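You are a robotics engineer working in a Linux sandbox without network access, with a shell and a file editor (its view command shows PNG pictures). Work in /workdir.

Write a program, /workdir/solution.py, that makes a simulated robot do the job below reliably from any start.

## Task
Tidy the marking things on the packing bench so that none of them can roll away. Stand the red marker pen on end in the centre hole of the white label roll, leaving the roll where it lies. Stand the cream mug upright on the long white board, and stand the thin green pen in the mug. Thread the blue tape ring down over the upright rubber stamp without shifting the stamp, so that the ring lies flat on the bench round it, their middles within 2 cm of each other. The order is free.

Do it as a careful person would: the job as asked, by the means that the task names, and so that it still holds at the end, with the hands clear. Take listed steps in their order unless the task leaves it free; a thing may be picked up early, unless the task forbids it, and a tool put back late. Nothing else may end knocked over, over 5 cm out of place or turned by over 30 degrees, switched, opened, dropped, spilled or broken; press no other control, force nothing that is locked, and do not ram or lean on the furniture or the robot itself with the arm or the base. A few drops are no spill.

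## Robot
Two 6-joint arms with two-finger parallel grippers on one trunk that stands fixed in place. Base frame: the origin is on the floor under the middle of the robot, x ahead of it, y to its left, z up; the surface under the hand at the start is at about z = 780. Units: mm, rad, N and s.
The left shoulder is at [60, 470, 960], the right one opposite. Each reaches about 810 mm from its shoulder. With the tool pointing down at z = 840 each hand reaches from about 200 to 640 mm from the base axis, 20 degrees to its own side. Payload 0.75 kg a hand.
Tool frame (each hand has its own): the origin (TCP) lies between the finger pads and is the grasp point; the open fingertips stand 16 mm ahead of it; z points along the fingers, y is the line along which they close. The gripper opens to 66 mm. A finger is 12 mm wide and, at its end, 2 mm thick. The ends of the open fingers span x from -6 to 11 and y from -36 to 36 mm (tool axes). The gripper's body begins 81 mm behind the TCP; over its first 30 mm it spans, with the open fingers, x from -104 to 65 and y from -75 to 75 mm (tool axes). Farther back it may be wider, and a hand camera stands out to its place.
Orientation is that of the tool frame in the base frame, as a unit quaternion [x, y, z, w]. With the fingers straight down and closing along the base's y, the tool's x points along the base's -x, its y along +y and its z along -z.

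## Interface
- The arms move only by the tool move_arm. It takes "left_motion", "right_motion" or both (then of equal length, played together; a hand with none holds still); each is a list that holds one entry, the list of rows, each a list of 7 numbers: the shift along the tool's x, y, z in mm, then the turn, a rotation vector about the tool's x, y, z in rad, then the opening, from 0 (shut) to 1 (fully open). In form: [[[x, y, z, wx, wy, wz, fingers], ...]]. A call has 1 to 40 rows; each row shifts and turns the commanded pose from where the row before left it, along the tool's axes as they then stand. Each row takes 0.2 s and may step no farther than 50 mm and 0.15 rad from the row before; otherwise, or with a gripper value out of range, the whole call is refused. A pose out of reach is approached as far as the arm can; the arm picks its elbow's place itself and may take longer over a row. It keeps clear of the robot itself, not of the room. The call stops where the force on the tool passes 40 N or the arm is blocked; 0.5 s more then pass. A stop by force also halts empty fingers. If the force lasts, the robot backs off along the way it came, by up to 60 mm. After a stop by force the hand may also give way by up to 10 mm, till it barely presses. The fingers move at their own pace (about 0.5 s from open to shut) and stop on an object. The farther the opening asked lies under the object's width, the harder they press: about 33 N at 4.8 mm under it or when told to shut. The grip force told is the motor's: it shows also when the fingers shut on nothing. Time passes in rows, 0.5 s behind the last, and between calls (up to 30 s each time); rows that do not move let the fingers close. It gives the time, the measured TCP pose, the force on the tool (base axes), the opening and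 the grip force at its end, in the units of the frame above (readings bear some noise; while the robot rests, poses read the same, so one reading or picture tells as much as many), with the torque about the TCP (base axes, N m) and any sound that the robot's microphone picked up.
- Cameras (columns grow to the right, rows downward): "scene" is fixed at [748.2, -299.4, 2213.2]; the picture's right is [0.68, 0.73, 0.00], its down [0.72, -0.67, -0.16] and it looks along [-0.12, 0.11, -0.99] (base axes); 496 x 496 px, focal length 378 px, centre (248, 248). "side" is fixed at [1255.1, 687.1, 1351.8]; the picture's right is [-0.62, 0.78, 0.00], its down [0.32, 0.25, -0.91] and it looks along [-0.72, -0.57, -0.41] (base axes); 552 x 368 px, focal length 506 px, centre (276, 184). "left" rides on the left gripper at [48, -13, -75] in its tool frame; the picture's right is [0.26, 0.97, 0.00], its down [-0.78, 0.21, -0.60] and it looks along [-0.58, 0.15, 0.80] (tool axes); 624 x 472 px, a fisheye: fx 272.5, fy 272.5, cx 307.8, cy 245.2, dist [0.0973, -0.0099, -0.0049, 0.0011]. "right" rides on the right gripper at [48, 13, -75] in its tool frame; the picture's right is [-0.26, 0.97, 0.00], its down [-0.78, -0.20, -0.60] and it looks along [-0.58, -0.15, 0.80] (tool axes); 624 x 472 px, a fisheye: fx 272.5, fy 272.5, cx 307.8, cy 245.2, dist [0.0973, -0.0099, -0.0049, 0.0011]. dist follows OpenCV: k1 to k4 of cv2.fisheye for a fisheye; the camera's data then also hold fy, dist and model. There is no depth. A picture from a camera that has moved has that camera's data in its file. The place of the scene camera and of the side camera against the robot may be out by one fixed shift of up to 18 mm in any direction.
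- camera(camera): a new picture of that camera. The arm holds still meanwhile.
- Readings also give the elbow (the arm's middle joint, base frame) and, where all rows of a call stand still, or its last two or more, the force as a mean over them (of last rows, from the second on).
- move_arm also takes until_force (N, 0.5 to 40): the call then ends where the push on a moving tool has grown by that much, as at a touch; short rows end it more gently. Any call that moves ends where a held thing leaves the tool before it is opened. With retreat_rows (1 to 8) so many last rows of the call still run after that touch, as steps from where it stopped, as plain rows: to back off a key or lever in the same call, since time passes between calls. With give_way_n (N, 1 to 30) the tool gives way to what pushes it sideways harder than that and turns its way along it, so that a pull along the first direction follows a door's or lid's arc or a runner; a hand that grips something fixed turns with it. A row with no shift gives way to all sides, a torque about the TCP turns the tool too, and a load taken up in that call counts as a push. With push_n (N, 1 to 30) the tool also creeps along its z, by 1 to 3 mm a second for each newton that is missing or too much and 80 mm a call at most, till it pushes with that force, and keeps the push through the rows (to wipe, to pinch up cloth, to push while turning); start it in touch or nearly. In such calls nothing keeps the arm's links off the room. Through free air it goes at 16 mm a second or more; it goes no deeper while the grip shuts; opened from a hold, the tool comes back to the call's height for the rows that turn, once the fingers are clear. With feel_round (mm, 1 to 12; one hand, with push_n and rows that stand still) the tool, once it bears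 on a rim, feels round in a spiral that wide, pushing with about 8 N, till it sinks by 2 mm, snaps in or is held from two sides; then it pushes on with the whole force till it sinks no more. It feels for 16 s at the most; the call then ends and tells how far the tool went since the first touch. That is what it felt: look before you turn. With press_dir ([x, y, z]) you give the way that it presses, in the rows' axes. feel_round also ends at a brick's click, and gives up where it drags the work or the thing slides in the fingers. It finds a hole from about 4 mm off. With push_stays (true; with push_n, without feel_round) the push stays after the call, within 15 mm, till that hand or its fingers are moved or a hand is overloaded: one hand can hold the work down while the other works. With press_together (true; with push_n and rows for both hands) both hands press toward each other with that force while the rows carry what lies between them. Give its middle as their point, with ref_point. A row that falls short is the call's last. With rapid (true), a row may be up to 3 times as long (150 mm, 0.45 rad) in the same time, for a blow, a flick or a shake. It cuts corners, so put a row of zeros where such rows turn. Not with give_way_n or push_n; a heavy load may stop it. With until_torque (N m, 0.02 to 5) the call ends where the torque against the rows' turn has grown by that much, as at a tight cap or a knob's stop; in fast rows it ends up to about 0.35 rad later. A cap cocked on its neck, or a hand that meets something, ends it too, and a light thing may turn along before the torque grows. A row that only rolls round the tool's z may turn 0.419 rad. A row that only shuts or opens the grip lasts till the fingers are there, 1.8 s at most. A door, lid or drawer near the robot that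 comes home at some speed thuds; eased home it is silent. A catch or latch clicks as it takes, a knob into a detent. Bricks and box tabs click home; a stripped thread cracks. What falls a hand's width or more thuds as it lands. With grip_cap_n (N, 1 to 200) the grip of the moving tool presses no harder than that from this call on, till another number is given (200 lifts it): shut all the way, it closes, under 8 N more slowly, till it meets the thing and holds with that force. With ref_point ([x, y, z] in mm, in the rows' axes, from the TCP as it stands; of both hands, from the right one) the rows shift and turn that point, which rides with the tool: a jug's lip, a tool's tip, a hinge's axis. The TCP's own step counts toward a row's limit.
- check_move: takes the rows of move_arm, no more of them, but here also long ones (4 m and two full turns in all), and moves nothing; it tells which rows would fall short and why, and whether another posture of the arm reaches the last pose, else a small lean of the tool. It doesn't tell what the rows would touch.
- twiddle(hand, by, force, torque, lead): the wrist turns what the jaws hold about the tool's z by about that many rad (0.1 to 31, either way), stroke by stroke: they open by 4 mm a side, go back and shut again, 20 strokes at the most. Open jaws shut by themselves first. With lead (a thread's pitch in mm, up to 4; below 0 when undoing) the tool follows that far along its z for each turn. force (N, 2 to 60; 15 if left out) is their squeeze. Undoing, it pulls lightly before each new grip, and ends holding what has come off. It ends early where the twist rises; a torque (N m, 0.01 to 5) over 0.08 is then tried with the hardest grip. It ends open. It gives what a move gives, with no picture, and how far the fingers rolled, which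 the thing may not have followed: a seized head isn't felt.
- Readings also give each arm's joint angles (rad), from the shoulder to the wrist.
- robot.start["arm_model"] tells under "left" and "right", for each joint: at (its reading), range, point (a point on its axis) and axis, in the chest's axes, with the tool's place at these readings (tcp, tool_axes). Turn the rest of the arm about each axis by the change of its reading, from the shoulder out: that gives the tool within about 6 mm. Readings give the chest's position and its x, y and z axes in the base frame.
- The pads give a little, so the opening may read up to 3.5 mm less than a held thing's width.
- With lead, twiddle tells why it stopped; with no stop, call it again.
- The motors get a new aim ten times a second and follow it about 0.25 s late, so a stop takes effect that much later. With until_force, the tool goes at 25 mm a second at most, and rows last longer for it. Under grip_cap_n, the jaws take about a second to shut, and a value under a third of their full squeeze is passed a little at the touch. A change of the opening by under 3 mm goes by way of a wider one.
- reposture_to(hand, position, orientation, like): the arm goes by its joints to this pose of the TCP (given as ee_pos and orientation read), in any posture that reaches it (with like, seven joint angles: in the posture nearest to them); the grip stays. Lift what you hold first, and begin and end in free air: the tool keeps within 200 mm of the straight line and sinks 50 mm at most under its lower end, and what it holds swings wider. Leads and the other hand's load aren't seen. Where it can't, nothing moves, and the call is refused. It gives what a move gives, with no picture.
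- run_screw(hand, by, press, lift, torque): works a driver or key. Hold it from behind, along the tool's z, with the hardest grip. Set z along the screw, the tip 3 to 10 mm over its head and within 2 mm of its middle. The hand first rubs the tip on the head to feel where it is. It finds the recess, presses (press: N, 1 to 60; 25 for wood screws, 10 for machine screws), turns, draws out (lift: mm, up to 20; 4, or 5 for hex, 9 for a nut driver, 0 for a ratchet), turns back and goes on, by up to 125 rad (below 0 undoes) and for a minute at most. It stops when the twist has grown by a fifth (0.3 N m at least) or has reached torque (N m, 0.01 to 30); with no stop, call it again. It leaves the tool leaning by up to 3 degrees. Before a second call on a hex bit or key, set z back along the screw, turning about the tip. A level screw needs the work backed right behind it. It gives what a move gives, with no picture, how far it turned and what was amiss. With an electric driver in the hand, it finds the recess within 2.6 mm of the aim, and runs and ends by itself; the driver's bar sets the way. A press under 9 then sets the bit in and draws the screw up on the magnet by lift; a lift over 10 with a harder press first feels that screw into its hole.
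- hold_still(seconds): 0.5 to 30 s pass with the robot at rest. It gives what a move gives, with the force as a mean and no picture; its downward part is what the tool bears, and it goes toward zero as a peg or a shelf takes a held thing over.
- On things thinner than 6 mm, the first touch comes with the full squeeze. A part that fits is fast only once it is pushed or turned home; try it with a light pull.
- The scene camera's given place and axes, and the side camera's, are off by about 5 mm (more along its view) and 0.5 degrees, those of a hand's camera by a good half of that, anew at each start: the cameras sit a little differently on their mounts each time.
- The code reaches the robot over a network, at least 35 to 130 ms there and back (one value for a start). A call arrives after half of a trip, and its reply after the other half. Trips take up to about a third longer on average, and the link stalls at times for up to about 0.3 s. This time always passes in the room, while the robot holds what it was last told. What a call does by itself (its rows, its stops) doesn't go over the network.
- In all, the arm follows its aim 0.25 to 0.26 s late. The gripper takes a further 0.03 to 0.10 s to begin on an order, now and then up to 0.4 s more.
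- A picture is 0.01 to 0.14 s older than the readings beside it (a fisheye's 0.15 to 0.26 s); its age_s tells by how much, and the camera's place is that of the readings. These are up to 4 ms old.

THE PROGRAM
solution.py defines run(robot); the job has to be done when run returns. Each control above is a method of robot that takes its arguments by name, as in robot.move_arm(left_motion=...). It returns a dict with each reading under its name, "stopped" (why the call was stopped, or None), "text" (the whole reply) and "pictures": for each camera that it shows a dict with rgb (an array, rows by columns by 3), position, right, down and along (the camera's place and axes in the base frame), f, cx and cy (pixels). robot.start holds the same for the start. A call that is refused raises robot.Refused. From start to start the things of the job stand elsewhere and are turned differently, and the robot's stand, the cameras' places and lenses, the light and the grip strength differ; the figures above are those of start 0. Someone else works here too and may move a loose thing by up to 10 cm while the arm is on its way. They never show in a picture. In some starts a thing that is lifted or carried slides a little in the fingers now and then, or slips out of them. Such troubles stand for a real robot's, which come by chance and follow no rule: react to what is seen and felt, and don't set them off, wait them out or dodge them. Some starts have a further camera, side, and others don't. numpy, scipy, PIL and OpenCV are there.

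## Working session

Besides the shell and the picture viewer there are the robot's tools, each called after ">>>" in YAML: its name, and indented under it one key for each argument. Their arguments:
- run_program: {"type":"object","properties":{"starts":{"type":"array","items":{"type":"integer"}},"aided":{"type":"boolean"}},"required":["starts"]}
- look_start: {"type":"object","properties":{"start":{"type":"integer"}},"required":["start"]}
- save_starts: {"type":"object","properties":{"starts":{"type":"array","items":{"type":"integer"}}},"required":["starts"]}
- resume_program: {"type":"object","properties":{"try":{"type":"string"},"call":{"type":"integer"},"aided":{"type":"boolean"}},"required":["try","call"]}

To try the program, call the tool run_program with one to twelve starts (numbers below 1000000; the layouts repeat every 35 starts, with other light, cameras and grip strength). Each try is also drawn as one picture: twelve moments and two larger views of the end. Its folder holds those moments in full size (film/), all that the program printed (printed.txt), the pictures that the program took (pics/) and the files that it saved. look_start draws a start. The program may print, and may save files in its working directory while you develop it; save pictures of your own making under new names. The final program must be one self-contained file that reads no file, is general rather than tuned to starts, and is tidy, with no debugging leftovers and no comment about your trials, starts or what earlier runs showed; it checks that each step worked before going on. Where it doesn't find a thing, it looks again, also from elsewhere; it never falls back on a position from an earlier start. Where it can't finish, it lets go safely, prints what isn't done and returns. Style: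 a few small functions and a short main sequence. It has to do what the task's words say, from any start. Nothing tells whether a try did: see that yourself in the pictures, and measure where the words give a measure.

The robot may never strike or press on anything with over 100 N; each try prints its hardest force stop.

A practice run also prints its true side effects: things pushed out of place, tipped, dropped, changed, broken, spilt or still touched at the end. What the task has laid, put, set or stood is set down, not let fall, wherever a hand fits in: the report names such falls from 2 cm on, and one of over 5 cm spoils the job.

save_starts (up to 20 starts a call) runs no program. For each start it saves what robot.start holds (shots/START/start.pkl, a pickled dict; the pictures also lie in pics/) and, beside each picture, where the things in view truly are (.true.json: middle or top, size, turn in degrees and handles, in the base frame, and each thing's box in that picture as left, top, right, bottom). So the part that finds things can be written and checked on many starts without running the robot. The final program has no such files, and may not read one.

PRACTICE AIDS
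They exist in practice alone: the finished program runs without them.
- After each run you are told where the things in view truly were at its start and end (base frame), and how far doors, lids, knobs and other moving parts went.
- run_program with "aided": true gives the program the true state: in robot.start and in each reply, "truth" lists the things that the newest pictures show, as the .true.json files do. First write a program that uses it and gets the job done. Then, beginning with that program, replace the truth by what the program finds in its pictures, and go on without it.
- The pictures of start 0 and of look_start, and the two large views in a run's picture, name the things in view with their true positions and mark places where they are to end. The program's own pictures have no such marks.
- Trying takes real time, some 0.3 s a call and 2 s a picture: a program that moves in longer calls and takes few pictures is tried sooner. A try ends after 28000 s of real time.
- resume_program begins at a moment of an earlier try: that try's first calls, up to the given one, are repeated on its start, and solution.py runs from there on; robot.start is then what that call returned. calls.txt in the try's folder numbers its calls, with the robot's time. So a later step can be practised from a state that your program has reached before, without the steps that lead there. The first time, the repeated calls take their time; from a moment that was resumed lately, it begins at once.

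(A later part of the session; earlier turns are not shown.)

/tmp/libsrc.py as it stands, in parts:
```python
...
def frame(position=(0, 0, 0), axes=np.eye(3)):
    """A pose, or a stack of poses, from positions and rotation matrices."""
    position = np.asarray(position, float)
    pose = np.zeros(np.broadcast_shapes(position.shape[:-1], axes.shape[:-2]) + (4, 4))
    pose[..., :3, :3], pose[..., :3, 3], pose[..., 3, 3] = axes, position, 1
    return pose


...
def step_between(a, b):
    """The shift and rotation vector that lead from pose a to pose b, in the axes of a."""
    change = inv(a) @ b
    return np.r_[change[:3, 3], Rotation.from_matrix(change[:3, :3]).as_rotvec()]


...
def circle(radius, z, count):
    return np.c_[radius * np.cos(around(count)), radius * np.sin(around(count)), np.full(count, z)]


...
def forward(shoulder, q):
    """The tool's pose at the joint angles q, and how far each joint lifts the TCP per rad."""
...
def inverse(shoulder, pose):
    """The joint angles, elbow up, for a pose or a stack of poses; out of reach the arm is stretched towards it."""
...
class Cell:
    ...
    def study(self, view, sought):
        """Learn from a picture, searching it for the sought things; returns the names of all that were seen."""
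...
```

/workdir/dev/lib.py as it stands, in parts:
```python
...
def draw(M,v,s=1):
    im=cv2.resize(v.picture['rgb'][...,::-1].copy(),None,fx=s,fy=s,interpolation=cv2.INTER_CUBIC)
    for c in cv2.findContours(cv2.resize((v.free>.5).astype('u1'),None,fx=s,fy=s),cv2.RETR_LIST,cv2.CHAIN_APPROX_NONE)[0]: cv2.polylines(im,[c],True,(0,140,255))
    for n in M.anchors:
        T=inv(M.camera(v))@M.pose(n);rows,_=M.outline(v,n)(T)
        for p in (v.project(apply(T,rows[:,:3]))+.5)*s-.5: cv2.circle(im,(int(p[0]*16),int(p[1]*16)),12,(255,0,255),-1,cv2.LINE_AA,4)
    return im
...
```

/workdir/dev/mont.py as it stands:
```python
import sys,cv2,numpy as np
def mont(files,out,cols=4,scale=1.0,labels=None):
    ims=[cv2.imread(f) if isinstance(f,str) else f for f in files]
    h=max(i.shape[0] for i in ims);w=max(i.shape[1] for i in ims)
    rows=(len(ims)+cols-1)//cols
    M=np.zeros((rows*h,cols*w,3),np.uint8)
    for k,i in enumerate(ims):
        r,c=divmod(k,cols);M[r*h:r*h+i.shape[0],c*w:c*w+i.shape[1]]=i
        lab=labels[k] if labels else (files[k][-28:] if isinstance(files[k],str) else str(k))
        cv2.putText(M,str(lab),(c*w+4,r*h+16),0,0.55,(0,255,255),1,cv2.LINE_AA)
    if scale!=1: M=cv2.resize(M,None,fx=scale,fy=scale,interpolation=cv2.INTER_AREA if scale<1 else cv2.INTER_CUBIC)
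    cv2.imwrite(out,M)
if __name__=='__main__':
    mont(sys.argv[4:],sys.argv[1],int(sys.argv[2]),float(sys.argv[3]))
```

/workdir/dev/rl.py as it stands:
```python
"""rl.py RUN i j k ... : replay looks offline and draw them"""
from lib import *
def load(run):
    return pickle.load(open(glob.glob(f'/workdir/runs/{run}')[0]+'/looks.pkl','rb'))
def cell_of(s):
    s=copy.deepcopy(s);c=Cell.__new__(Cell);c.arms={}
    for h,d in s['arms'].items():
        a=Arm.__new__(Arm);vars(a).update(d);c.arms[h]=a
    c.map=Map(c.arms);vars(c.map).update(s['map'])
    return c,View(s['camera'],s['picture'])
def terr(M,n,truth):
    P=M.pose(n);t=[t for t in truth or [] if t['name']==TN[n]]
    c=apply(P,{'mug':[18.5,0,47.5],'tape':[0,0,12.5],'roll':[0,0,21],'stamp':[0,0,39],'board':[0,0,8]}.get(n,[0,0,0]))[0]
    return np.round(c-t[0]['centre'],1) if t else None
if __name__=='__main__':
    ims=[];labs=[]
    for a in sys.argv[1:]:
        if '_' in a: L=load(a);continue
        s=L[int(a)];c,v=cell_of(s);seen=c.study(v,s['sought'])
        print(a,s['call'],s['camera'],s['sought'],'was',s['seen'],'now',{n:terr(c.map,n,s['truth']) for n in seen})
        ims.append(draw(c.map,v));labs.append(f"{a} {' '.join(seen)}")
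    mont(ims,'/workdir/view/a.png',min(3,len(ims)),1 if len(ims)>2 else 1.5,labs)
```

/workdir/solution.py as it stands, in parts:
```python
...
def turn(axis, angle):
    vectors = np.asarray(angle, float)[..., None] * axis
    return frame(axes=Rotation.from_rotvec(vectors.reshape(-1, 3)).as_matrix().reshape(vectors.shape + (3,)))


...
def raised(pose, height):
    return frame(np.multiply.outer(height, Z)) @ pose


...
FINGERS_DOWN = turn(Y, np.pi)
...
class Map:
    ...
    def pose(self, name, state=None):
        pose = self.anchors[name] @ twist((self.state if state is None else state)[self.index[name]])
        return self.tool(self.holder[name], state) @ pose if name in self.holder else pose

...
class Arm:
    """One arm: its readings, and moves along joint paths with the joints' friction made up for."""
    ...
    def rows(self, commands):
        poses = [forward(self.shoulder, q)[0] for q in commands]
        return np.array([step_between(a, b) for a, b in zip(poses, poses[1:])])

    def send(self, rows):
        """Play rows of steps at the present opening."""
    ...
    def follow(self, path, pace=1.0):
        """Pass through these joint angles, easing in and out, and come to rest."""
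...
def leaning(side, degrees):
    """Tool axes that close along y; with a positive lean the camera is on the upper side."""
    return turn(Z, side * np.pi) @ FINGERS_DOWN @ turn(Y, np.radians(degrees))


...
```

View /workdir/view/a.png

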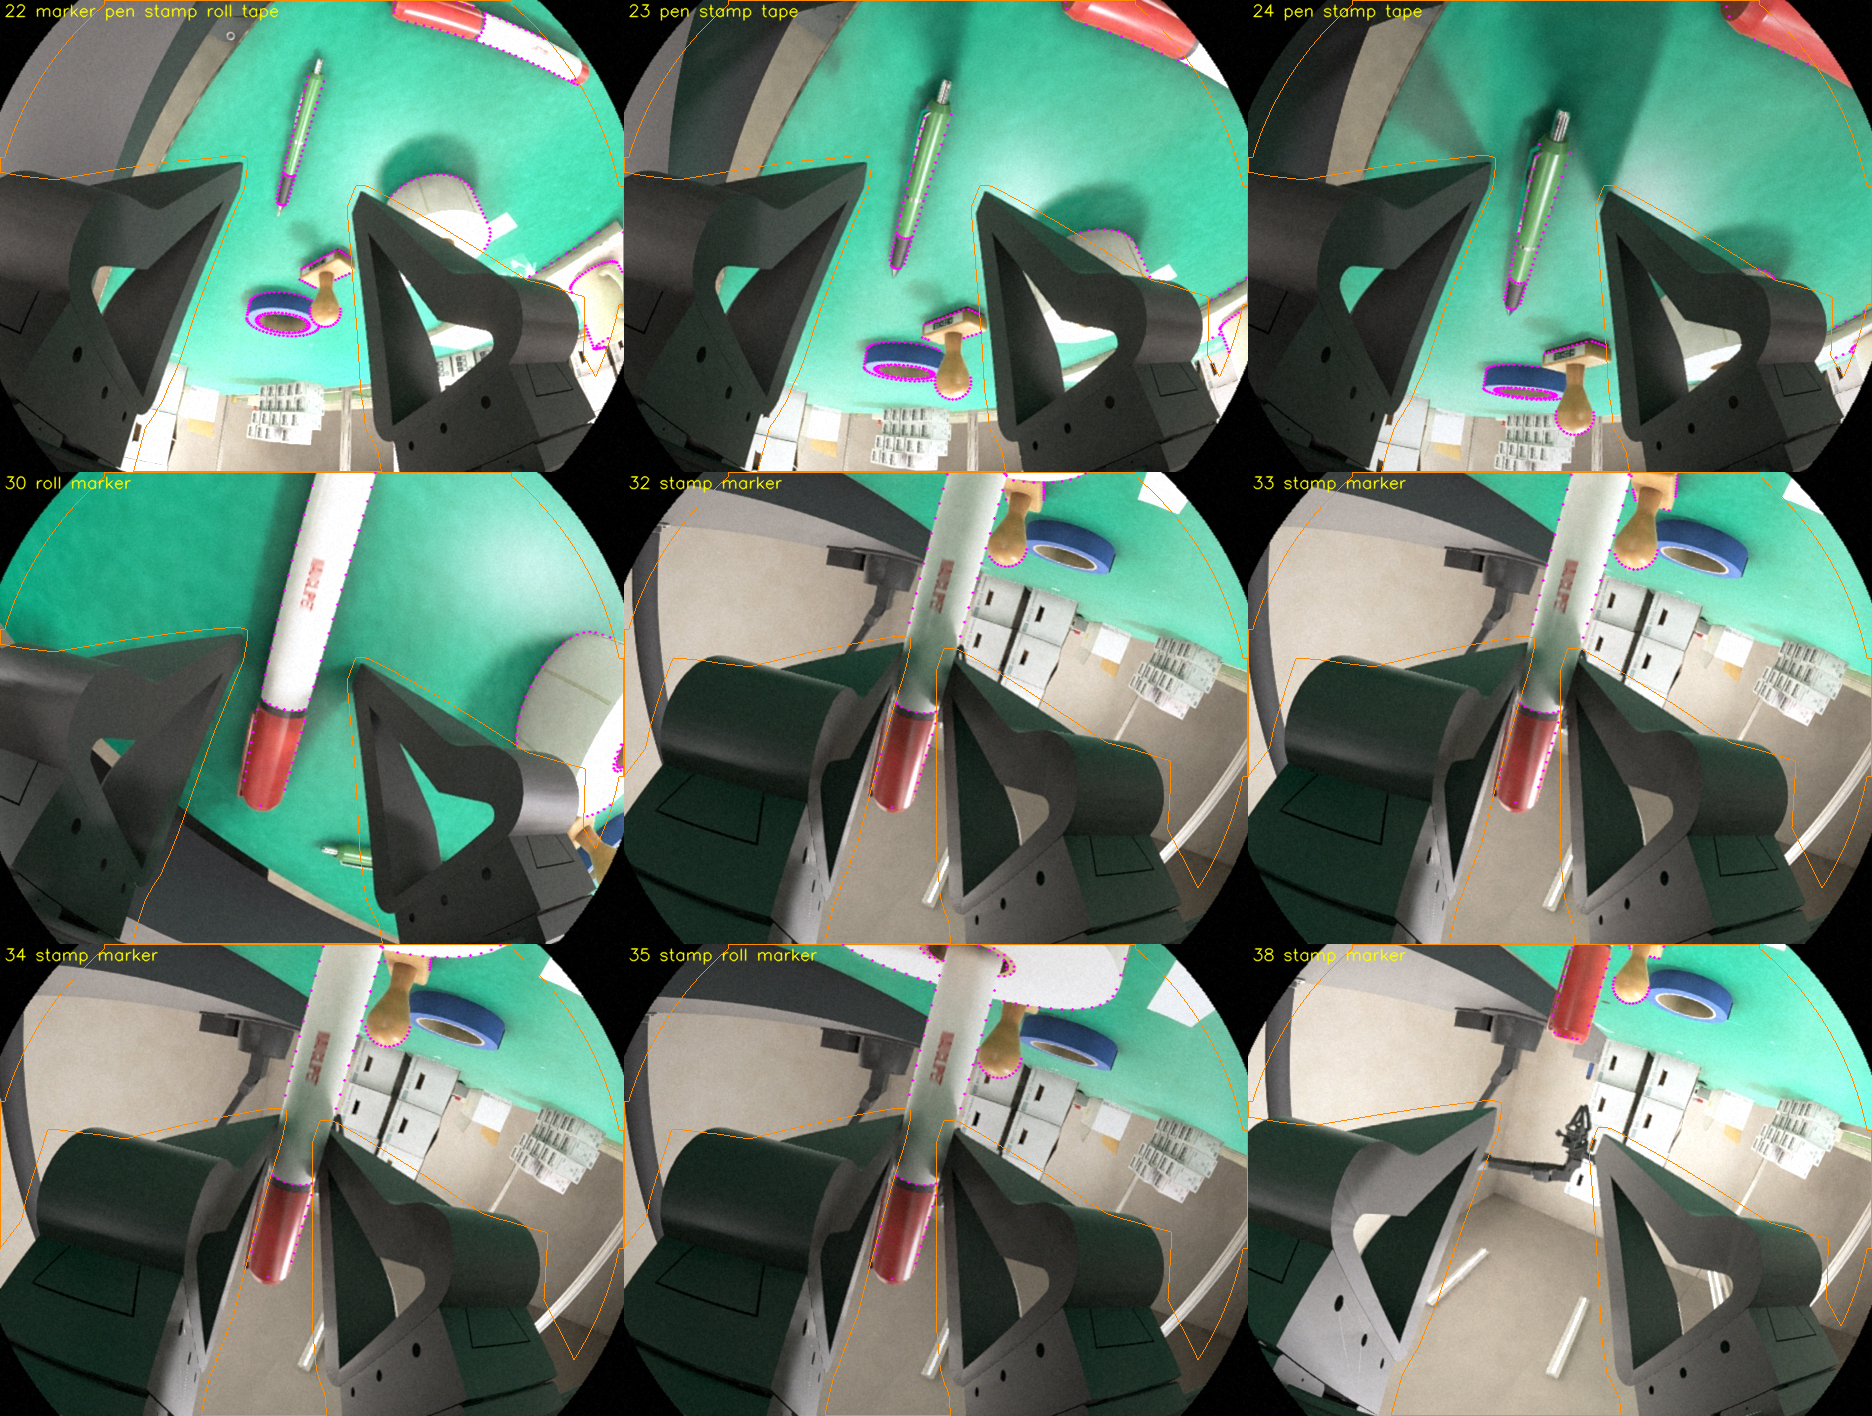

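```bash
cd /workdir/dev && cat > fr2.py <<'EOF'
from lib import *
SG={'left':np.array([-1,1,1,-1,1,-1.]),'right':np.ones(6)}
def jac(sh,q):
    P=forward(sh,q)[0];J=np.zeros((6,6))
    for i in range(6):
        s=step_between(P,forward(sh,q+1e-6*np.eye(6)[i])[0])*1e6
        J[:,i]=np.r_[P[:3,:3]@s[:3]/1e3,P[:3,:3]@s[3:]]
    return J
def state(h,r):
    sh=np.array([60,470 if h=='left' else -470,960.])
    qr=inverse(sh,frame(r[h+'_ee_pos'],Rotation.from_quat(r[h+'_orientation']).as_matrix()))
    return qr,-jac(sh,qr).T@np.r_[r[h+'_contact_force'],r[h+'_wrist_torque']]
if __name__=='__main__':
  for s in (0,):
    LOG,MOV=pickle.load(open(f'/workdir/runs/003_start{s}/log.pkl','rb'))
    last=0
    for h,q0,q,r in MOV:
        qr,tau=state(h,r)
        print(s,h[0],np.round((q-q0)*1e3).astype(int),'\t',np.round((qr-last)*1e3).astype(int),'\t',np.round((q-qr)*1e3).astype(int),'\t',tau);last=qr
EOF
timeout 100 python3 fr2.py | expand -t 16
```

```text
0 r [-581 -476  812   -1 -347 -581]              [ 482 -139 1939    8 1353  481]                 [ -4 -19  11  -8  -3  -2]       [-0.13 -0.08  4.08 -0.01  2.44  0.01]
0 l [  -1  292  -87   -1 -217   -3]              [-1152   392  -509    -6   113 -1148]           [ -2  13 -11  -2  -9  -4]       [-0.16 -1.56 -5.61 -0.12 -3.67 -0.02]
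0 l [-129  201 -310    0  109 -129]              [-130  212 -325    1  106 -130]                 [-1  1  5 -3 -6 -3]             [-0.36 -2.3  -6.28 -0.18 -4.13 -0.06]
0 l [ 129 -201  310    0 -109  129]              [ 120 -164  293   -1 -103  117]                 [  8 -36  21  -1 -12   8]       [0.04 0.7  5.45 0.03 3.59 0.04]
0 l [   0   42  143    0 -184    0]              [   4   -2  145   -1 -180    4]                 [  4   7  19   0 -16   4]       [0.31 2.55 2.51 0.08 0.39 0.04]
0 l [-128  292 -475    0  183  657]              [-117  291 -448    0  166  661]                 [-7  8 -7 -1  1  1]             [-0.05 -2.24 -6.54  0.02 -4.49  0.02]
0 l [-29 -55  95   0 -39 757]    [-33  -7  71   2 -30 751]       [ -3 -40  16  -3  -8   6]       [-0.18  1.23  6.85 -0.16  5.3   0.02]
0 l [-30 -50  84   0 -34 843]    [-27 -56  87  -1 -35 846]       [ -6 -34  13  -2  -7   3]       [-0.37  0.32  5.21 -0.25  4.13  0.01]
0 l [   30    50   -84     0    34 -3199]        [   21    10   -66     2    27 -3191]           [ 3  6 -5 -4  0 -4]             [ 0.27 -1.98 -6.26  0.21 -4.11 -0.03]
0 l [ 128  382 -604 -367  610  816]              [ 130  393 -626 -370  615  797]                 [ 1 -5 17  0 -5 14]             [ 2.63 -3.12 -6.14 -0.12 -5.64  0.1 ]
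0 l [-238 -526  883  683 -936 -261]              [-236 -497  886  680 -930 -248]                 [ -1 -34  13   3 -10   2]       [ 0.83  0.35  5.54 -0.39  3.85 -0.  ]
0 l [  -7  578 -983   30 1007 1796]              [  -6  547 -979   37 1001 1794]                 [-2 -3 10 -5 -5  4]             [-2.13 -2.97 -5.27  0.09 -5.17 -0.06]
0 l [-218 -339  785  479 -527  397]              [-215 -303  781  472 -527  396]                 [ -4 -40  14   1  -6   4]       [ 3.37 -1.07  4.42 -0.51  4.4   0.07]
0 l [  528   125  -229 -1665    33 -2381]        [  521    84  -221 -1650    34 -2381]           [  3   2   6 -13  -6   4]       [ 3.8  -0.65 -4.88 -0.92 -4.6  -0.  ]
0 l [-286  -72   93  840 -280  326]              [-278  -32   88  825 -276  329]                 [ -4 -38  12   2 -10   1]       [-0.1   1.08  6.83  0.01  5.29  0.04]
0 l [  -8 -439  662    0 -223 1040]              [  -8 -452  662    6 -224 1030]                 [ -4 -25  11  -3  -9  11]       [-0.16  0.25  5.34 -0.01  3.27  0.06]
0 l [ -85    5  149    0 -154  -85]              [ -82   -5  153    1 -156  -76]                 [ -7 -15   7  -4  -7   3]       [-0.52  0.83  5.1  -0.18  2.76  0.01]
0 l [  85  -68 -239    0  306   85]              [  75  -61 -219    0  297   79]                 [  3 -22 -12  -4   2   9]       [ 0.41 -3.21 -2.5   0.27  0.04  0.03]
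0 l [ 762   81 -117    0   36 -285]              [ 760   50 -113  -13   34 -269]                 [  5   9 -16   9   5  -7]       [-0.3  -1.48 -5.77 -0.25 -3.31 -0.04]
0 l [ -14  311 -357  -61  389  -10]              [  -5  310 -356  -57  386  -15]                 [ -4  11 -17   5   8  -2]       [-0.31 -2.09 -6.1  -0.51 -3.51 -0.03]
0 l [-316  322 -730   61   64  203]              [-317  321 -730   59   68  193]                 [ -3  12 -16   6   4   8]       [-0.55  3.15  2.28 -0.09  0.77  0.03]
0 l [  241 -1146  1538     0  -392  -282]        [  230 -1120  1517     0  -389  -275]           [  9 -14   4   7   0   1]       [-0.01  0.29  4.38 -0.08  2.36 -0.02]
0 l [0 0 0 0 0 0]                [ 4 -3  5 -4 -1  1]             [  5 -11   0  11   2   0]       [0.2  0.06 4.04 0.1  2.36 0.  ]
0 l [0 0 0 0 0 0]                [-1 -2  1  6  0 -3]             [ 6 -9 -2  5  2  3]             [-0.44 -0.02  3.84 -0.27  2.62 -0.04]
0 l [0 0 0 0 0 0]                [ 1  0  1 -4  1  0]             [ 5 -9 -2  9  1  3]             [ 0.07 -0.04  3.89 -0.03  2.31 -0.03]
0 l [0 0 0 0 0 0]                [ 0  0  1  0 -1  0]             [ 4 -9 -3  9  2  2]             [ 0.44 -0.27  3.11  0.31  1.97  0.03]
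0 l [0 0 0 0 0 0]                [0 0 0 0 0 0]   [ 4 -9 -3  9  2  2]             [ 0.36 -0.21  3.18  0.2   2.06  0.02]
0 r [ 139  539 -704    0  166  139]              [ 868  590 -770   19  163  868]                 [  7  22 -19 -10   4   6]       [ 0.16 -1.66 -5.24 -0.02 -3.2   0.03]
0 r [ 127  216 -355    0  139  127]              [ 128  220 -357   -2  137  127]                 [  6  18 -17  -7   6   5]       [-0.09 -2.63 -6.22 -0.1  -4.52  0.05]
0 r [-127 -216  355    0 -139 -127]              [-120 -166  331    0 -134 -118]                 [ -1 -31   6  -7   1  -4]       [-0.14  0.16  5.16 -0.07  3.98 -0.04]
0 r [   0   41  172    0 -213    0]              [  -1    2  167    0 -207   -4]                 [ 0  8 11 -7 -4  0]             [-0.09  2.61  1.86 -0.03  0.03  0.03]
0 r [  82  108 -178    0   70 -703]              [  76  106 -161    1   61 -701]                 [ 7  9 -5 -8  5 -2]             [ 0.21 -1.95 -5.71  0.2  -3.52  0.02]
0 r [   0    0    0    0    0 -785]              [   3    3   -4   -1    0 -784]                 [ 4  6 -1 -7  4 -3]             [ 0.41  0.08 -1.93  0.09 -1.53 -0.04]
0 r [  55 -105  174    0  -69 -817]              [  55  -72  166   -2  -63 -816]                 [  5 -27   6  -5  -1  -4]       [ 0.03  0.36  5.66  0.03  4.05 -0.  ]
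0 r [-137   -3    4    0   -2 3092]              [-131   -2    6   -2   -1 3077]                 [ -1 -27   4  -3  -2  10]       [-0.26 -1.31  2.38 -0.07  2.52  0.03]
0 r [-105  352 -521  264  623 -856]              [-105  320 -517  268  621 -841]                 [-2  5  1 -6 -1 -5]             [-1.65 -2.09 -5.8   0.26 -4.13 -0.08]
0 r [ 128 -296  533 -264 -692   93]              [ 120 -261  525 -253 -683   82]                 [  6 -29   9 -18  -9   6]       [ 0.18  0.13  5.09 -0.07  3.71  0.02]
0 r [ 187 -226  462 -595 -517  587]              [ 187 -233  467 -603 -528  588]                 [  6 -22   4 -10   2   5]       [-0.24 -0.77  4.17  0.51  2.35 -0.07]
0 r [-303  117 -283  595  447 -703]              [-295   79 -268  589  445 -695]                 [ -2  16 -12  -4   5  -2]       [-0.17 -1.55 -5.32  0.02 -2.89  0.  ]
0 r [  -6   71   70    0 -142   -6]              [  -5   73   56   10 -134  -10]                 [ -3  14   3 -15  -2   3]       [-0.45  2.4   2.01 -0.07  0.22  0.04]
0 r [  76 -184   30    0  153   76]              [  66 -144   29    0  142   70]                 [  7 -26   4 -15   9   9]       [ 0.05  0.16  4.75 -0.01  3.47  0.  ]
0 r [ 383  183 -250    0   67  732]              [ 383  139 -233   -8   73  732]                 [  8  17 -13  -6   3   9]       [-0.04 -1.26 -5.26 -0.09 -3.14 -0.01]
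0 r [  13   86  111    0 -196  606]              [  18   86   94   -9 -191  613]                 [ 2 17  4  2 -2  3]             [ 0.14  2.3   1.8  -0.05  0.14 -0.03]
0 r [   0 -128 -147    0  275    0]              [   1  -90 -124   -1  260    7]                 [  1 -21 -19   3  12  -5]       [ 0.56 -3.86 -2.35  0.17  0.27  0.01]
0 r [ -512  -555   527     0    28 -1455]        [ -515  -557   502    11    30 -1459]           [  3 -19   6  -8  10  -1]       [-0.07  0.17  4.55  0.06  3.26  0.02]
0 r [0 0 0 0 0 0]                [-2 -4  5  0 -1 -2]             [  6 -14   1  -8  11   1]       [-0.09  0.07  4.25 -0.06  2.94 -0.04]
0 r [0 0 0 0 0 0]                [ 0 -1  1  0  0  0]             [  6 -14   0  -8  11   1]       [-0.02 -0.26  3.45 -0.    2.6  -0.02]
0 r [0 0 0 0 0 0]                [-1  1 -1  1  2 -1]             [  6 -14   1  -9   9   2]       [-0.17 -0.32  3.17 -0.07  2.4   0.01]
0 r [0 0 0 0 0 0]                [-2  0  0  0  0 -2]             [  8 -14   1  -9   9   4]       [-0.21 -0.21  3.05 -0.14  2.31 -0.06]
0 r [ 8  8 -8  8  8  8]          [ 6 -1  1  6 11  5]             [10 -5 -8 -7  6  7]             [ 0.26 -1.57 -1.43  0.34  0.37  0.04]
0 r [ 8  8 -8  8  8  8]          [ 8 -2 -5  7 10  7]             [ 10   4 -11  -5   4   9]       [ 0.16 -1.34 -3.54  0.29 -1.19  0.05]
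0 r [ 8  8 -8  8  8  8]          [ 4  2 -8 12  7  0]             [ 14  11 -11  -9   5  17]       [ 0.41 -0.99 -3.95  0.48 -1.63  0.06]
0 r [ 8  8 -8  8  8  8]          [ 9  3 -8  8  7  9]             [ 13  16 -11 -10   6  15]       [ 0.29 -0.84 -4.54  0.48 -2.13  0.06]
0 r [ 8  8 -8  8  8  8]          [ 9 10 -9  7 11  7]             [ 12  14 -10  -9   3  16]       [ 0.05 -1.09 -4.59  0.34 -1.98  0.08]
0 r [ 8  8 -8  8  8  8]          [ 6  4 -6 10  6  7]             [ 14  18 -12 -10   5  17]       [ 0.26 -0.6  -4.41  0.47 -2.21  0.  ]
0 r [ 8  8 -8  8  8  8]          [ 9 11 -9  6 10 16]             [ 13  15 -11  -8   3   9]       [ 0.34 -0.95 -4.78  0.57 -2.21  0.04]
0 r [-8 -8  8 -8 -8 -8]          [ 1 -1  0 -2 -3 -1]             [  4   8  -3 -14  -2   2]       [-0.43  0.23  0.04 -0.44 -0.46 -0.07]
0 r [-8 -8  8 -8 -8 -8]          [ -6   0   1 -11  -4 -11]       [  1   0   3 -11  -6   5]       [-0.33  0.77  2.93 -0.38  1.1  -0.01]
0 r [-8 -8  8 -8 -8 -8]          [-11   1  11  -3 -11 -11]       [  4  -9   1 -15  -3   8]       [-0.19  0.22  4.23 -0.39  2.3  -0.04]
0 r [-8 -8  8 -8 -8 -8]          [-11  -5   9  -7 -11 -10]       [  8 -11   0 -16   0  10]       [-0.01 -0.23  4.55 -0.31  2.81 -0.08]
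0 r [-8 -8  8 -8 -8 -8]          [ -3  -8   8 -12 -10  -1]       [  3 -11   0 -12   2   3]       [-0.07  0.05  4.75 -0.27  2.74 -0.04]
0 r [-8 -8  8 -8 -8 -8]          [-13  -4   4  -2  -4 -14]       [  7 -16   3 -18  -3   9]       [-0.24 -0.14  4.34 -0.41  2.62 -0.06]
0 r [-8 -8  8 -8 -8 -8]          [ -4 -10   9 -10 -10  -2]       [  4 -14   2 -16  -1   3]       [-0.35 -0.17  3.95 -0.42  2.39 -0.05]
0 r [ 8  8 -8  8  8  8]          [ 3 -1  1  0  0  3]             [ 9 -5 -7 -8  8  8]             [ 0.33 -0.36  2.44  0.3   1.69  0.05]
0 r [ 8  8 -8  8  8  8]          [ 4  1 -4 11 10  2]             [ 13   2 -11 -11   5  15]       [ 0.56 -1.38 -3.24  0.53 -0.87  0.01]
0 r [ 8  8 -8  8  8  8]          [ 9 -1 -4  4  7  8]             [ 12  11 -15  -7   6  14]       [ 0.04 -1.37 -3.55  0.24 -1.15  0.03]
0 r [ 8  8 -8  8  8  8]          [ 7  1 -8 12  3 12]             [ 13  18 -15 -11  10  10]       [ 0.25 -0.77 -4.54  0.41 -2.17  0.03]
0 r [ 8  8 -8  8  8  8]          [ 11  13 -15   6  17  11]       [ 9 13 -8 -9  2  7]             [ 0.14 -0.89 -4.55  0.4  -2.06  0.06]
0 r [ 8  8 -8  8  8  8]          [ 5  3 -1 10  2  3]             [ 12  18 -14 -11   8  12]       [ 0.14 -0.94 -4.51  0.41 -2.03  0.  ]
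0 r [ 8  8 -8  8  8  8]          [ 10  13 -14   5  12  11]       [11 13 -9 -7  4  9]             [ 0.08 -0.67 -4.16  0.38 -1.96  0.07]
0 r [  4  -4  19   3 -16  11]    [ 6  0  7  2 -8 11]             [ 9  9  4 -6 -3  9]             [0.35 1.45 2.34 0.26 0.3  0.07]
0 r [ 39  28 -21 -38 -19   1]    [ 38  21  -6 -31 -20   3]       [ 10  16 -11 -14  -2   7]       [ 0.13 -0.74 -3.9   0.09 -2.42  0.  ]
0 r [-70  -7 -37 -22 -16  -9]    [-63   1 -35 -25 -16  -8]       [  3   9 -13 -11  -2   5]       [-0.05 -0.98 -3.56 -0.15 -2.05 -0.03]
0 r [ 12  31  -4  41 -20  11]    [  4  22  -3  32 -21   7]       [ 11  18 -14  -2  -1   9]       [ 0.3  -0.72 -4.28  0.41 -2.75  0.02]
0 r [ 27   3 -22 -28 -14   7]    [ 24   9 -26 -15 -11   2]       [ 14  12 -10 -15  -4  14]       [ 0.36 -1.05 -4.62  0.21 -2.57  0.01]
0 r [-30  -6  -5  16   6  11]    [-22   0   0  13  -2  13]       [  6   6 -14 -11   5  11]       [-0.56 -1.05 -3.7  -0.07 -2.02  0.05]
0 r [-20  -4  24  45 -38  45]    [-18   1   9  41 -30  41]       [ 4  1  0 -7 -2 15]             [-0.39  0.75  2.96 -0.2   1.28  0.06]
0 r [40 23  8 -9 44 59]          [34  2 11 -6 31 62]             [ 11  23  -3 -11  11  12]       [0.4  1.65 1.49 0.07 0.32 0.01]
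0 r [ 54  39  11 -36   0  20]    [ 52  40  11 -29   4  15]       [ 13  23  -4 -18   7  16]       [0.46 1.89 1.89 0.12 0.13 0.01]
0 r [-39  12  13  21 -36 -20]    [-23  15  15   6 -35  -2]       [-2 20 -6 -3  7 -2]             [-0.47  1.98  1.83 -0.29 -0.13 -0.01]
0 r [-13 -35  52 -15  10  -8]    [-15   1  45  -5   9 -14]       [ -1 -16   1 -13   8   5]       [ 0.22 -0.29  4.22 -0.12  3.29 -0.01]
0 r [ 48  40  19 -66   2  21]    [ 41   5  21 -62   0  20]       [  6  19  -1 -17   9   5]       [ 0.25  1.65  1.67  0.05  0.22 -0.03]
0 r [ 30 -19  55 -40 -20  28]    [ 26   0  51 -40 -10  23]       [ 10   0   3 -17   0  11]       [0.08 0.73 3.29 0.08 1.39 0.03]
0 r [  1  60   6 -19 -11 -33]    [  5  37   9 -23 -15 -25]       [  6  23   0 -13   3   3]       [ 0.24  1.79  1.64  0.1  -0.34 -0.06]
0 r [-38  19  17  39 -23  51]    [-34  25  12  32 -18  39]       [ 2 17  5 -7 -2 14]             [-0.27  1.48  1.33  0.03 -0.34  0.06]
0 r [0 0 0 0 0 0]                [0 1 0 1 0 1]   [ 2 15  4 -9 -2 13]             [-0.41  1.67  1.25 -0.06 -0.49  0.03]
0 r [0 0 0 0 0 0]                [ 0  0  1  0 -1  0]             [ 2 16  3 -9 -1 13]             [-0.18  1.33  1.02  0.09 -0.41  0.06]
0 r [0 0 0 0 0 0]                [ 0  0  1  0 -1  0]             [ 2 16  2 -8  0 13]             [-0.07  1.56  1.14  0.1  -0.51  0.03]
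```

```bash
cd /workdir && cat src/[a-z]_*.py > solution.py && cat >> solution.py <<'EOF'

import pickle
np.set_printoptions(precision=2,suppress=True,linewidth=200)
def run(robot):
    log=[];rng=np.random.default_rng(1)
    class R:
        start=robot.start
        def move_arm(s,**k):
            s.r=robot.move_arm(**k);return s.r
    r=R();arms={h:Arm(r,h) for h in('left','right')}
    def line(a,P,pace=1):
        try: a.follow(np.linspace(a.q,inverse(a.shoulder,P),9)[1:],pace)
        except Trouble as e: print(e)
    def rec(a,tag): log.append((tag,a.hand,a.command.copy(),a.q.copy(),dict(r.r)))
    line(arms['right'],frame([400,-250,960])@FINGERS_DOWN)
    a=arms['left'];a.follow(np.linspace(a.q,[-0.34,0.6,1.5,-1.5,1.47,2.2],20)[1:])
    for h in arms:
        a=arms[h];c0=a.command.copy();rec(a,'rand')
        for i in range(45):
            c=c0+rng.normal(size=6)*np.array([7,28,13,7,7,7])*1e-3
            qs=[a.command+(c-a.command)*f for f in (0,.22,.78,1,1)];a.command=c;a.send(a.rows(qs));rec(a,'rand')
    line(arms['right'],frame([300,-500,1000])@FINGERS_DOWN)
    a=arms['left']
    P=lambda D:frame(a.shoulder*[1,1,0]+[D*np.cos(-.5),D*np.sin(-.5),930])@turn(Z,-.5)@leaning(0,-50)
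    line(a,raised(P(600),60))
    for D in [660,680,700,710,720,730,735,740,745,750,745,740,735,730,720,710,700,680,660]:
        line(a,P(D),.4);rec(a,'far');print(D,a.q,a.pose[:3,3]-P(D)[:3,3],r.r['left_contact_force'],round(norm(r.r['left_contact_force'])))
    for D in [720,600,735,600,748,600]:
        line(a,P(D),.7);rec(a,'far');print(D,a.q,a.pose[:3,3]-P(D)[:3,3],r.r['left_contact_force'],round(norm(r.r['left_contact_force'])))
    pickle.dump(log,open('log.pkl','wb'))
EOF
```

```text
(no output)
```

>>> run_program:
  starts: [2,9]
  aided: true

```text
start 2: the program ran to its end; ended at 189 s after 119 calls; force stops 2, the hardest at 40 N; side effects: none; picture: runs/005_start2/film.png
truly, at the start (base frame, mm): marker pen middle [327.0, 142.0, 789.0], turned 166.0 degrees; large label roll middle [410.0, 50.0, 801.0], turned -90.0 degrees; mug middle [281.0, 295.0, 827.0], turned 121.0 degrees; stop board middle [714.0, 101.0, 789.0], turned 157.0 degrees; pen middle [279.0, 21.0, 785.0], turned -161.0 degrees; masking tape middle [256.0, -171.0, 792.0], turned -146.0 degrees; packing bench top top [550.0, -440.0, 780.0], turned -90.0 degrees; rubber stamp middle [429.0, -149.0, 819.0], turned -90.0 degrees; backing paper strip middle [485.0, 0.0, 780.0], its own corners [[457.0, 82.0, 780.0], [484.0, -86.0, 781.0], [513.0, -82.0, 781.0], [487.0, 86.0, 780.0]], 100% lying open
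truly, at the end (base frame, mm): marker pen middle [327.0, 142.0, 789.0], turned 166.0 degrees; large label roll middle [410.0, 50.0, 801.0], turned -90.0 degrees; mug middle [281.0, 295.0, 827.0], turned 121.0 degrees; stop board middle [714.0, 101.0, 789.0], turned 157.0 degrees; pen middle [279.0, 21.0, 785.0], turned -161.0 degrees; masking tape middle [256.0, -171.0, 792.0], turned -146.0 degrees; packing bench top top [550.0, -440.0, 780.0], turned -90.0 degrees; backing paper strip middle [485.0, 0.0, 780.0], its own corners [[457.0, 82.0, 780.0], [484.0, -86.0, 781.0], [513.0, -82.0, 781.0], [487.0, 86.0, 780.0]], 100% lying open; rubber stamp middle [429.0, -149.0, 819.0], turned -90.0 degrees; bulb box flap middle [914.0, -71.0, 804.0], turned to 0.0 degrees (shut 0.0, open 150.0)
truly, parts that move: bulb box flap turns from 0 (shut) to 150 (open) degrees: 0 at the start, 0 to 0 on the way, 0 at the end; bulb box flap turns from 0 (shut) to 150 (open) degrees: 0 at the start, 0 to 0 on the way, 0 at the end; bulb box flap turns from 0 (shut) to 150 (open) degrees: 0 at the start, 0 to 0 on the way, 0 at the end; bulb box flap turns from 0 (shut) to 150 (open) degrees: 0 at the start, 0 to 0 on the way, 0 at the end; bulb box flap turns from 0 (shut) to 150 (open) degrees: 0 at the start, 0 to 0 on the way, 0 at the end
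660 [-0.5   0.64  1.3   0.02  0.33 -0.02] [-0.8  -1.48 -2.3 ] [-16.3, 10.7, 0.6] 20
680 [-0.5   0.72  1.15  0.01  0.41 -0.02] [ 0.94  0.61 -1.1 ] [-21.3, 11.1, -0.7] 24
700 [-0.5   0.8   1.01 -0.    0.46 -0.  ] [ 0.29 -1.7  -1.2 ] [-23.4, 13.3, -0.5] 27
710 [-0.5   0.83  0.93 -0.    0.5   0.01] [0.22 1.99 0.1 ] [-25.8, 13.2, -0.5] 29
720 [-0.5   0.89  0.83 -0.01  0.55  0.01] [-0.16 -0.81 -0.3 ] [-26.8, 14.9, -0.9] 31
730 [-0.5   0.95  0.72 -0.    0.6  -0.01] [-0.04 -0.12 -0.4 ] [-28.5, 15.9, -1.6] 33
735 [-0.5   0.99  0.64  0.01  0.64 -0.  ] [-0.02 -0.52 -0.4 ] [-30.6, 17.8, -2.3] 35
740 [-0.5   1.03  0.56 -0.    0.68  0.  ] [0.99 0.47 0.4 ] [-31.5, 16.6, -1.1] 36
745 [-0.5   1.07  0.48  0.    0.72 -0.  ] [-0.2  -0.23  0.  ] [-29.8, 17.2, -1.9] 34
750 [-0.5   1.12  0.38 -0.    0.77  0.  ] [-1.39  0.57  0.  ] [-25.3, 12.8, -0.6] 28
745 [-0.5   1.08  0.46  0.01  0.73 -0.01] [ 0.6  -1.13  2.9 ] [33.1, -17.9, -1.6] 38
the left arm stopped: stopped in row 4 (left hand): the force on the tool passed its limit at 40 N (the readings are from after the stop); the commanded pose is now the measured one
740 [-0.5   1.02  0.57 -0.    0.68 -0.  ] [0.29 1.87 0.1 ] [-25.7, 14.5, -3.2] 30
the left arm stopped: stopped in row 5 (left hand): the force on the tool passed its limit at 40 N (the readings are from after the stop); the commanded pose is now the measured one
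735 [-0.5   0.99  0.67 -0.    0.63  0.01] [ -1.02   1.18 -11.  ] [-20.9, 12.1, -3.6] 24
730 [-0.5   0.96  0.71  0.    0.6  -0.  ] [ 0.26 -0.62 -5.2 ] [35.1, -18.5, -0.6] 40
720 [-0.5   0.88  0.85 -0.    0.54  0.01] [-0.46  0.89  0.4 ] [30.4, -17.8, -0.1] 35
710 [-0.5   0.84  0.92 -0.01  0.51  0.01] [0.62 0.09 0.6 ] [30.3, -15.6, -1.2] 34
700 [-0.5   0.79  1.01 -0.    0.46 -0.  ] [-0.41 -0.4   0.6 ] [27.4, -13.6, -0.6] 31
680 [-0.5   0.71  1.17  0.01  0.39 -0.01] [0.04 1.21 0.3 ] [22.3, -13.4, -2.7] 26
660 [-0.5   0.64  1.29 -0.01  0.33  0.  ] [ 0.5  -1.78  1.2 ] [21.6, -11.0, -3.2] 24
720 [-0.5   0.89  0.84 -0.01  0.55  0.01] [-0.56  1.89 -2.2 ] [-27.7, 14.2, -1.9] 31
600 [-0.5   0.45  1.62  0.02  0.2  -0.02] [ 0.35 -1.94  3.  ] [17.1, -10.5, -3.7] 20
735 [-0.5   0.99  0.64 -0.    0.64  0.02] [ 0.28 -0.02 -3.2 ] [-31.3, 15.6, -1.6] 35
600 [-0.5   0.44  1.64  0.01  0.18 -0.01] [-1.35 -0.14  3.9 ] [17.0, -9.7, -3.3] 20
748 [-0.5   1.13  0.38 -0.02  0.77  0.02] [ 1.07 -0.29 -3.1 ] [-20.3, 10.3, -0.2] 23
600 [-0.5   0.44  1.63  0.01  0.18 -0.  ] [-0.05 -0.54  4.5 ] [17.4, -9.6, -3.5] 20

start 9: the program ran to its end; ended at 179 s after 119 calls; force stops 0; side effects: none; picture: runs/005_start9/film.png
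truly, at the start (base frame, mm): marker pen middle [339.0, 114.0, 789.0], turned -87.0 degrees; large label roll middle [410.0, 100.0, 801.0], turned -90.0 degrees; mug middle [275.0, 420.0, 827.0], turned 167.0 degrees; stop board middle [732.0, 127.0, 789.0], turned 150.0 degrees; pen middle [255.0, -4.0, 785.0], turned 87.0 degrees; masking tape middle [304.0, -269.0, 792.0], turned 167.0 degrees; packing bench top top [550.0, -390.0, 780.0], turned -90.0 degrees; rubber stamp middle [414.0, -161.0, 819.0], turned -90.0 degrees; backing paper strip middle [485.0, 50.0, 780.0], its own corners [[457.0, 132.0, 780.0], [484.0, -36.0, 781.0], [513.0, -32.0, 781.0], [487.0, 136.0, 780.0]], 100% lying open
truly, at the end (base frame, mm): marker pen middle [339.0, 114.0, 789.0], turned -87.0 degrees; large label roll middle [410.0, 100.0, 801.0], turned -90.0 degrees; mug middle [275.0, 420.0, 827.0], turned 167.0 degrees; stop board middle [732.0, 127.0, 789.0], turned 150.0 degrees; pen middle [255.0, -4.0, 785.0], turned 87.0 degrees; masking tape middle [304.0, -269.0, 792.0], turned 167.0 degrees; packing bench top top [550.0, -390.0, 780.0], turned -90.0 degrees; backing paper strip middle [485.0, 50.0, 780.0], its own corners [[457.0, 132.0, 780.0], [484.0, -36.0, 781.0], [513.0, -32.0, 781.0], [487.0, 136.0, 780.0]], 100% lying open; rubber stamp middle [414.0, -161.0, 819.0], turned -90.0 degrees; bulb box flap middle [914.0, -21.0, 804.0], turned to 0.0 degrees (shut 0.0, open 150.0); bulb box flap middle [901.0, -78.0, 804.0], turned to 0.0 degrees (shut 0.0, open 150.0)
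truly, parts that move: bulb box flap turns from 0 (shut) to 150 (open) degrees: 0 at the start, 0 to 0 on the way, 0 at the end; bulb box flap turns from 0 (shut) to 150 (open) degrees: 0 at the start, 0 to 0 on the way, 0 at the end; bulb box flap turns from 0 (shut) to 150 (open) degrees: 0 at the start, 0 to 0 on the way, 0 at the end; bulb box flap turns from 0 (shut) to 150 (open) degrees: 0 at the start, 0 to 0 on the way, 0 at the end; bulb box flap turns from 0 (shut) to 150 (open) degrees: 0 at the start, 0 to 0 on the way, 0 at the end
660 [-0.5   0.64  1.3   0.01  0.33 -0.01] [ 1.1   0.22 -1.7 ] [-15.6, 8.2, 2.3] 18
680 [-0.5   0.72  1.16  0.01  0.4  -0.  ] [-0.56 -1.99 -2.1 ] [-18.8, 11.8, -1.0] 22
700 [-0.5   0.79  1.01 -0.01  0.47  0.01] [2.09 1.8  0.9 ] [-23.1, 11.5, -0.9] 26
710 [-0.5   0.83  0.94  0.01  0.5  -0.01] [-1.28 -0.61 -1.2 ] [-23.5, 13.5, -1.4] 27
720 [-0.5   0.89  0.83  0.    0.55  0.  ] [0.44 0.69 0.6 ] [-24.6, 12.9, -1.4] 28
730 [-0.5   0.95  0.71  0.    0.61 -0.01] [ 0.06 -1.22  0.4 ] [-27.0, 15.1, -1.4] 31
735 [-0.5   0.99  0.65  0.    0.64  0.  ] [ 0.58  0.78 -1.4 ] [-28.4, 16.1, -2.4] 33
740 [-0.51  1.02  0.58  0.01  0.67 -0.01] [-1.41 -2.23 -0.4 ] [-29.6, 16.3, -1.2] 34
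745 [-0.5   1.09  0.45 -0.    0.74  0.01] [ 2.3   2.27 -0.6 ] [-27.8, 14.3, -1.4] 31
750 [-0.5   1.12  0.38  0.01  0.78  0.  ] [-1.19  0.37  0.8 ] [-17.0, 9.3, 0.1] 19
745 [-0.5   1.08  0.48 -0.01  0.72 -0.  ] [-0.7   0.47 -8.  ] [5.3, -3.9, -5.9] 9
740 [-0.5   1.02  0.56 -0.    0.67  0.01] [ 0.69 -2.13  7.4 ] [35.2, -18.4, -0.9] 40
735 [-0.5   0.97  0.67 -0.    0.63  0.01] [ 0.38  2.78 -0.1 ] [33.1, -18.7, -2.0] 38
730 [-0.5   0.94  0.73  0.    0.59 -0.  ] [-1.64 -1.02 -0.3 ] [31.9, -18.7, -1.2] 37
720 [-0.5   0.89  0.83 -0.01  0.55  0.01] [0.24 0.49 1.4 ] [28.9, -16.1, -0.8] 33
710 [-0.5   0.83  0.94 -0.    0.49  0.  ] [-0.98 -1.01 -0.4 ] [28.3, -14.1, -1.5] 32
700 [-0.5   0.8   1.    0.01  0.48 -0.01] [1.19 1.1  0.5 ] [25.2, -14.6, -2.2] 29
680 [-0.5   0.7   1.17 -0.01  0.39  0.  ] [-1.86 -1.49  1.3 ] [23.3, -12.5, -2.5] 27
660 [-0.5   0.64  1.3  -0.    0.33  0.  ] [1.   1.22 0.  ] [21.2, -11.6, -2.7] 24
720 [-0.5   0.89  0.83  0.01  0.55 -0.01] [-0.26 -0.01 -0.6 ] [-25.4, 13.9, -1.6] 29
600 [-0.5   0.45  1.62 -0.01  0.19  0.01] [0.95 0.06 2.8 ] [16.7, -9.4, -3.7] 20
735 [-0.51  0.99  0.64  0.02  0.65 -0.02] [-0.92 -1.32 -3.7 ] [-28.3, 17.1, -1.8] 33
600 [-0.49  0.44  1.64  0.    0.18 -0.  ] [0.15 3.46 4.6 ] [16.4, -8.0, -3.2] 19
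748 [-0.5   1.12  0.38 -0.01  0.76  0.01] [ 1.37 -3.29  1.9 ] [0.6, 0.6, 3.6] 4
600 [-0.5   0.45  1.63  0.01  0.2  -0.  ] [-1.55  2.46 -3.4 ] [16.7, -8.2, -4.3] 19
```

```bash
cd /workdir/dev && cat > fr3.py <<'EOF'
from lib import *
import matplotlib
EOF
python3 -c "import matplotlib" ; cat > fr3.py <<'EOF'
from lib import *
ims=[]
for s in (2,9):
    L=pickle.load(open(f'/workdir/runs/005_start{s}/log.pkl','rb'))
    for h in ('left','right'):
        D=[l for l in L if l[0]=='rand' and l[1]==h]
        C=np.array([l[2] for l in D])*1e3;Q=np.array([l[3] for l in D])*1e3
        for j in range(6):
            x=C[1:,j]-Q[:-1,j];y=np.diff(Q[:,j])
            best=min((np.sqrt(np.mean((y-(x-b-np.clip((x-b)*k,-d,d)))**2)),d,b,k) for d in np.arange(0,30,.5) for b in np.arange(-20,20,.5) for k in (1,.9,.8,.6,.4))
            print(s,h,j+1,'rms %.1f d %.1f b %.1f k %.1f'%best)
            im=np.full((300,300,3),255,'u1');sc=140/np.abs(x).max()
            cv2.line(im,(0,150),(300,150),(200,200,200));cv2.line(im,(0,300),(300,0),(200,200,200))
            for a,b in zip(x,y): cv2.circle(im,(int(150+a*sc),int(150-b*sc)),2,(0,0,200),-1)
            ims.append(im)
mont(ims,'/workdir/view/a.png',6)
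EOF
timeout 300 python3 fr3.py
```

```text
2 left 1 rms 0.7 d 2.5 b 1.0 k 0.9
2 left 2 rms 2.0 d 20.0 b -9.0 k 0.9
2 left 3 rms 3.0 d 6.5 b -0.5 k 0.8
2 left 4 rms 2.2 d 3.5 b 1.0 k 0.4
2 left 5 rms 1.9 d 7.5 b -0.5 k 0.4
2 left 6 rms 2.6 d 3.0 b 2.5 k 0.4
2 right 1 rms 1.6 d 3.0 b 2.5 k 0.6
2 right 2 rms 3.1 d 16.5 b -5.0 k 1.0
2 right 3 rms 2.6 d 8.0 b -2.0 k 0.6
2 right 4 rms 2.1 d 2.5 b -11.5 k 0.4
2 right 5 rms 3.3 d 8.0 b 1.5 k 0.4
2 right 6 rms 2.9 d 1.0 b 6.5 k 0.9
9 left 1 rms 0.9 d 2.0 b 1.0 k 0.9
9 left 2 rms 1.8 d 19.5 b -14.5 k 1.0
9 left 3 rms 2.9 d 6.0 b 2.5 k 0.6
9 left 4 rms 1.9 d 3.5 b 2.0 k 0.6
9 left 5 rms 2.5 d 3.5 b -2.0 k 0.4
9 left 6 rms 3.1 d 2.0 b 2.0 k 0.6
9 right 1 rms 1.6 d 3.0 b 6.5 k 0.4
9 right 2 rms 3.4 d 19.5 b -0.5 k 0.9
9 right 3 rms 2.3 d 6.5 b -6.0 k 0.6
9 right 4 rms 1.8 d 3.0 b -12.5 k 0.4
9 right 5 rms 2.2 d 6.0 b 1.5 k 0.4
9 right 6 rms 3.1 d 4.5 b 9.5 k 0.4Traceback (most recent call last):
  File "<string>", line 1, in <module>
    import matplotlib
ModuleNotFoundError: No module named 'matplotlib'
```

```bash
cd /workdir/dev && python3 - <<'EOF'
from rl import *
L=load('004_start10');ims=[]
for i in (22,23,24):
    s=L[i];c,v=cell_of(s);c.study(v,s['sought']);im=draw(c.map,v,3)
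    ims.append(im[90:990,750:1050]);ims.append(cv2.resize(v.picture['rgb'][30:330,250:350,::-1],None,fx=3,fy=3,interpolation=cv2.INTER_CUBIC))
    if i==23:
        print(v.picture['rgb'][180,275:312].T)
        print(v.picture['rgb'][250,260:295].T)
LOG,_=pickle.load(open('/workdir/runs/003_start0/log.pkl','rb'))
R=[l for l in LOG if l[0]=='right' and l[1]=='b']
for l in R[-4:-1]:
    ims.append(cv2.resize(l[2]['pictures']['right']['rgb'][0:360,240:360,::-1],None,fx=2.5,fy=2.5,interpolation=cv2.INTER_CUBIC))
mont(ims[2:],'/workdir/view/a.png',7)
EOF
```

```text
[[ 75  71  67  71  68  55  40  35  52  77  92  85  85  85  92  97 114 144 147 137 142 165 219 241 213 167 130 118 118 120 122 113 102  96  93  91  99]
 [170 157 148 153 157 159 156 150 143 134 132 127 134 141 151 157 175 203 205 200 199 213 252 255 247 217 196 194 194 192 196 192 185 182 185 181 189]
 [140 130 122 126 128 127 122 117 115 109 101  86  83  85  91  94 111 138 141 132 136 164 221 244 218 172 135 122 121 125 142 150 150 152 153 153 159]]
[[104 104 106 103  97  98 105 109 100  62  65  80  87  90 102 113 127 145 154 161 147 114  91 107 119 124 116 114 117 120 114 114 117 119 118]
 [212 208 209 195 179 170 170 163 143  87  76  84  91  94 105 114 120 136 144 153 141 116 107 141 178 198 197 197 202 202 199 204 208 212 212]
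 [176 173 173 164 149 141 140 139 123  74  67  76  80  85  96 106 120 137 145 154 141 115 100 126 153 166 164 165 170 171 168 169 173 176 177]]
```

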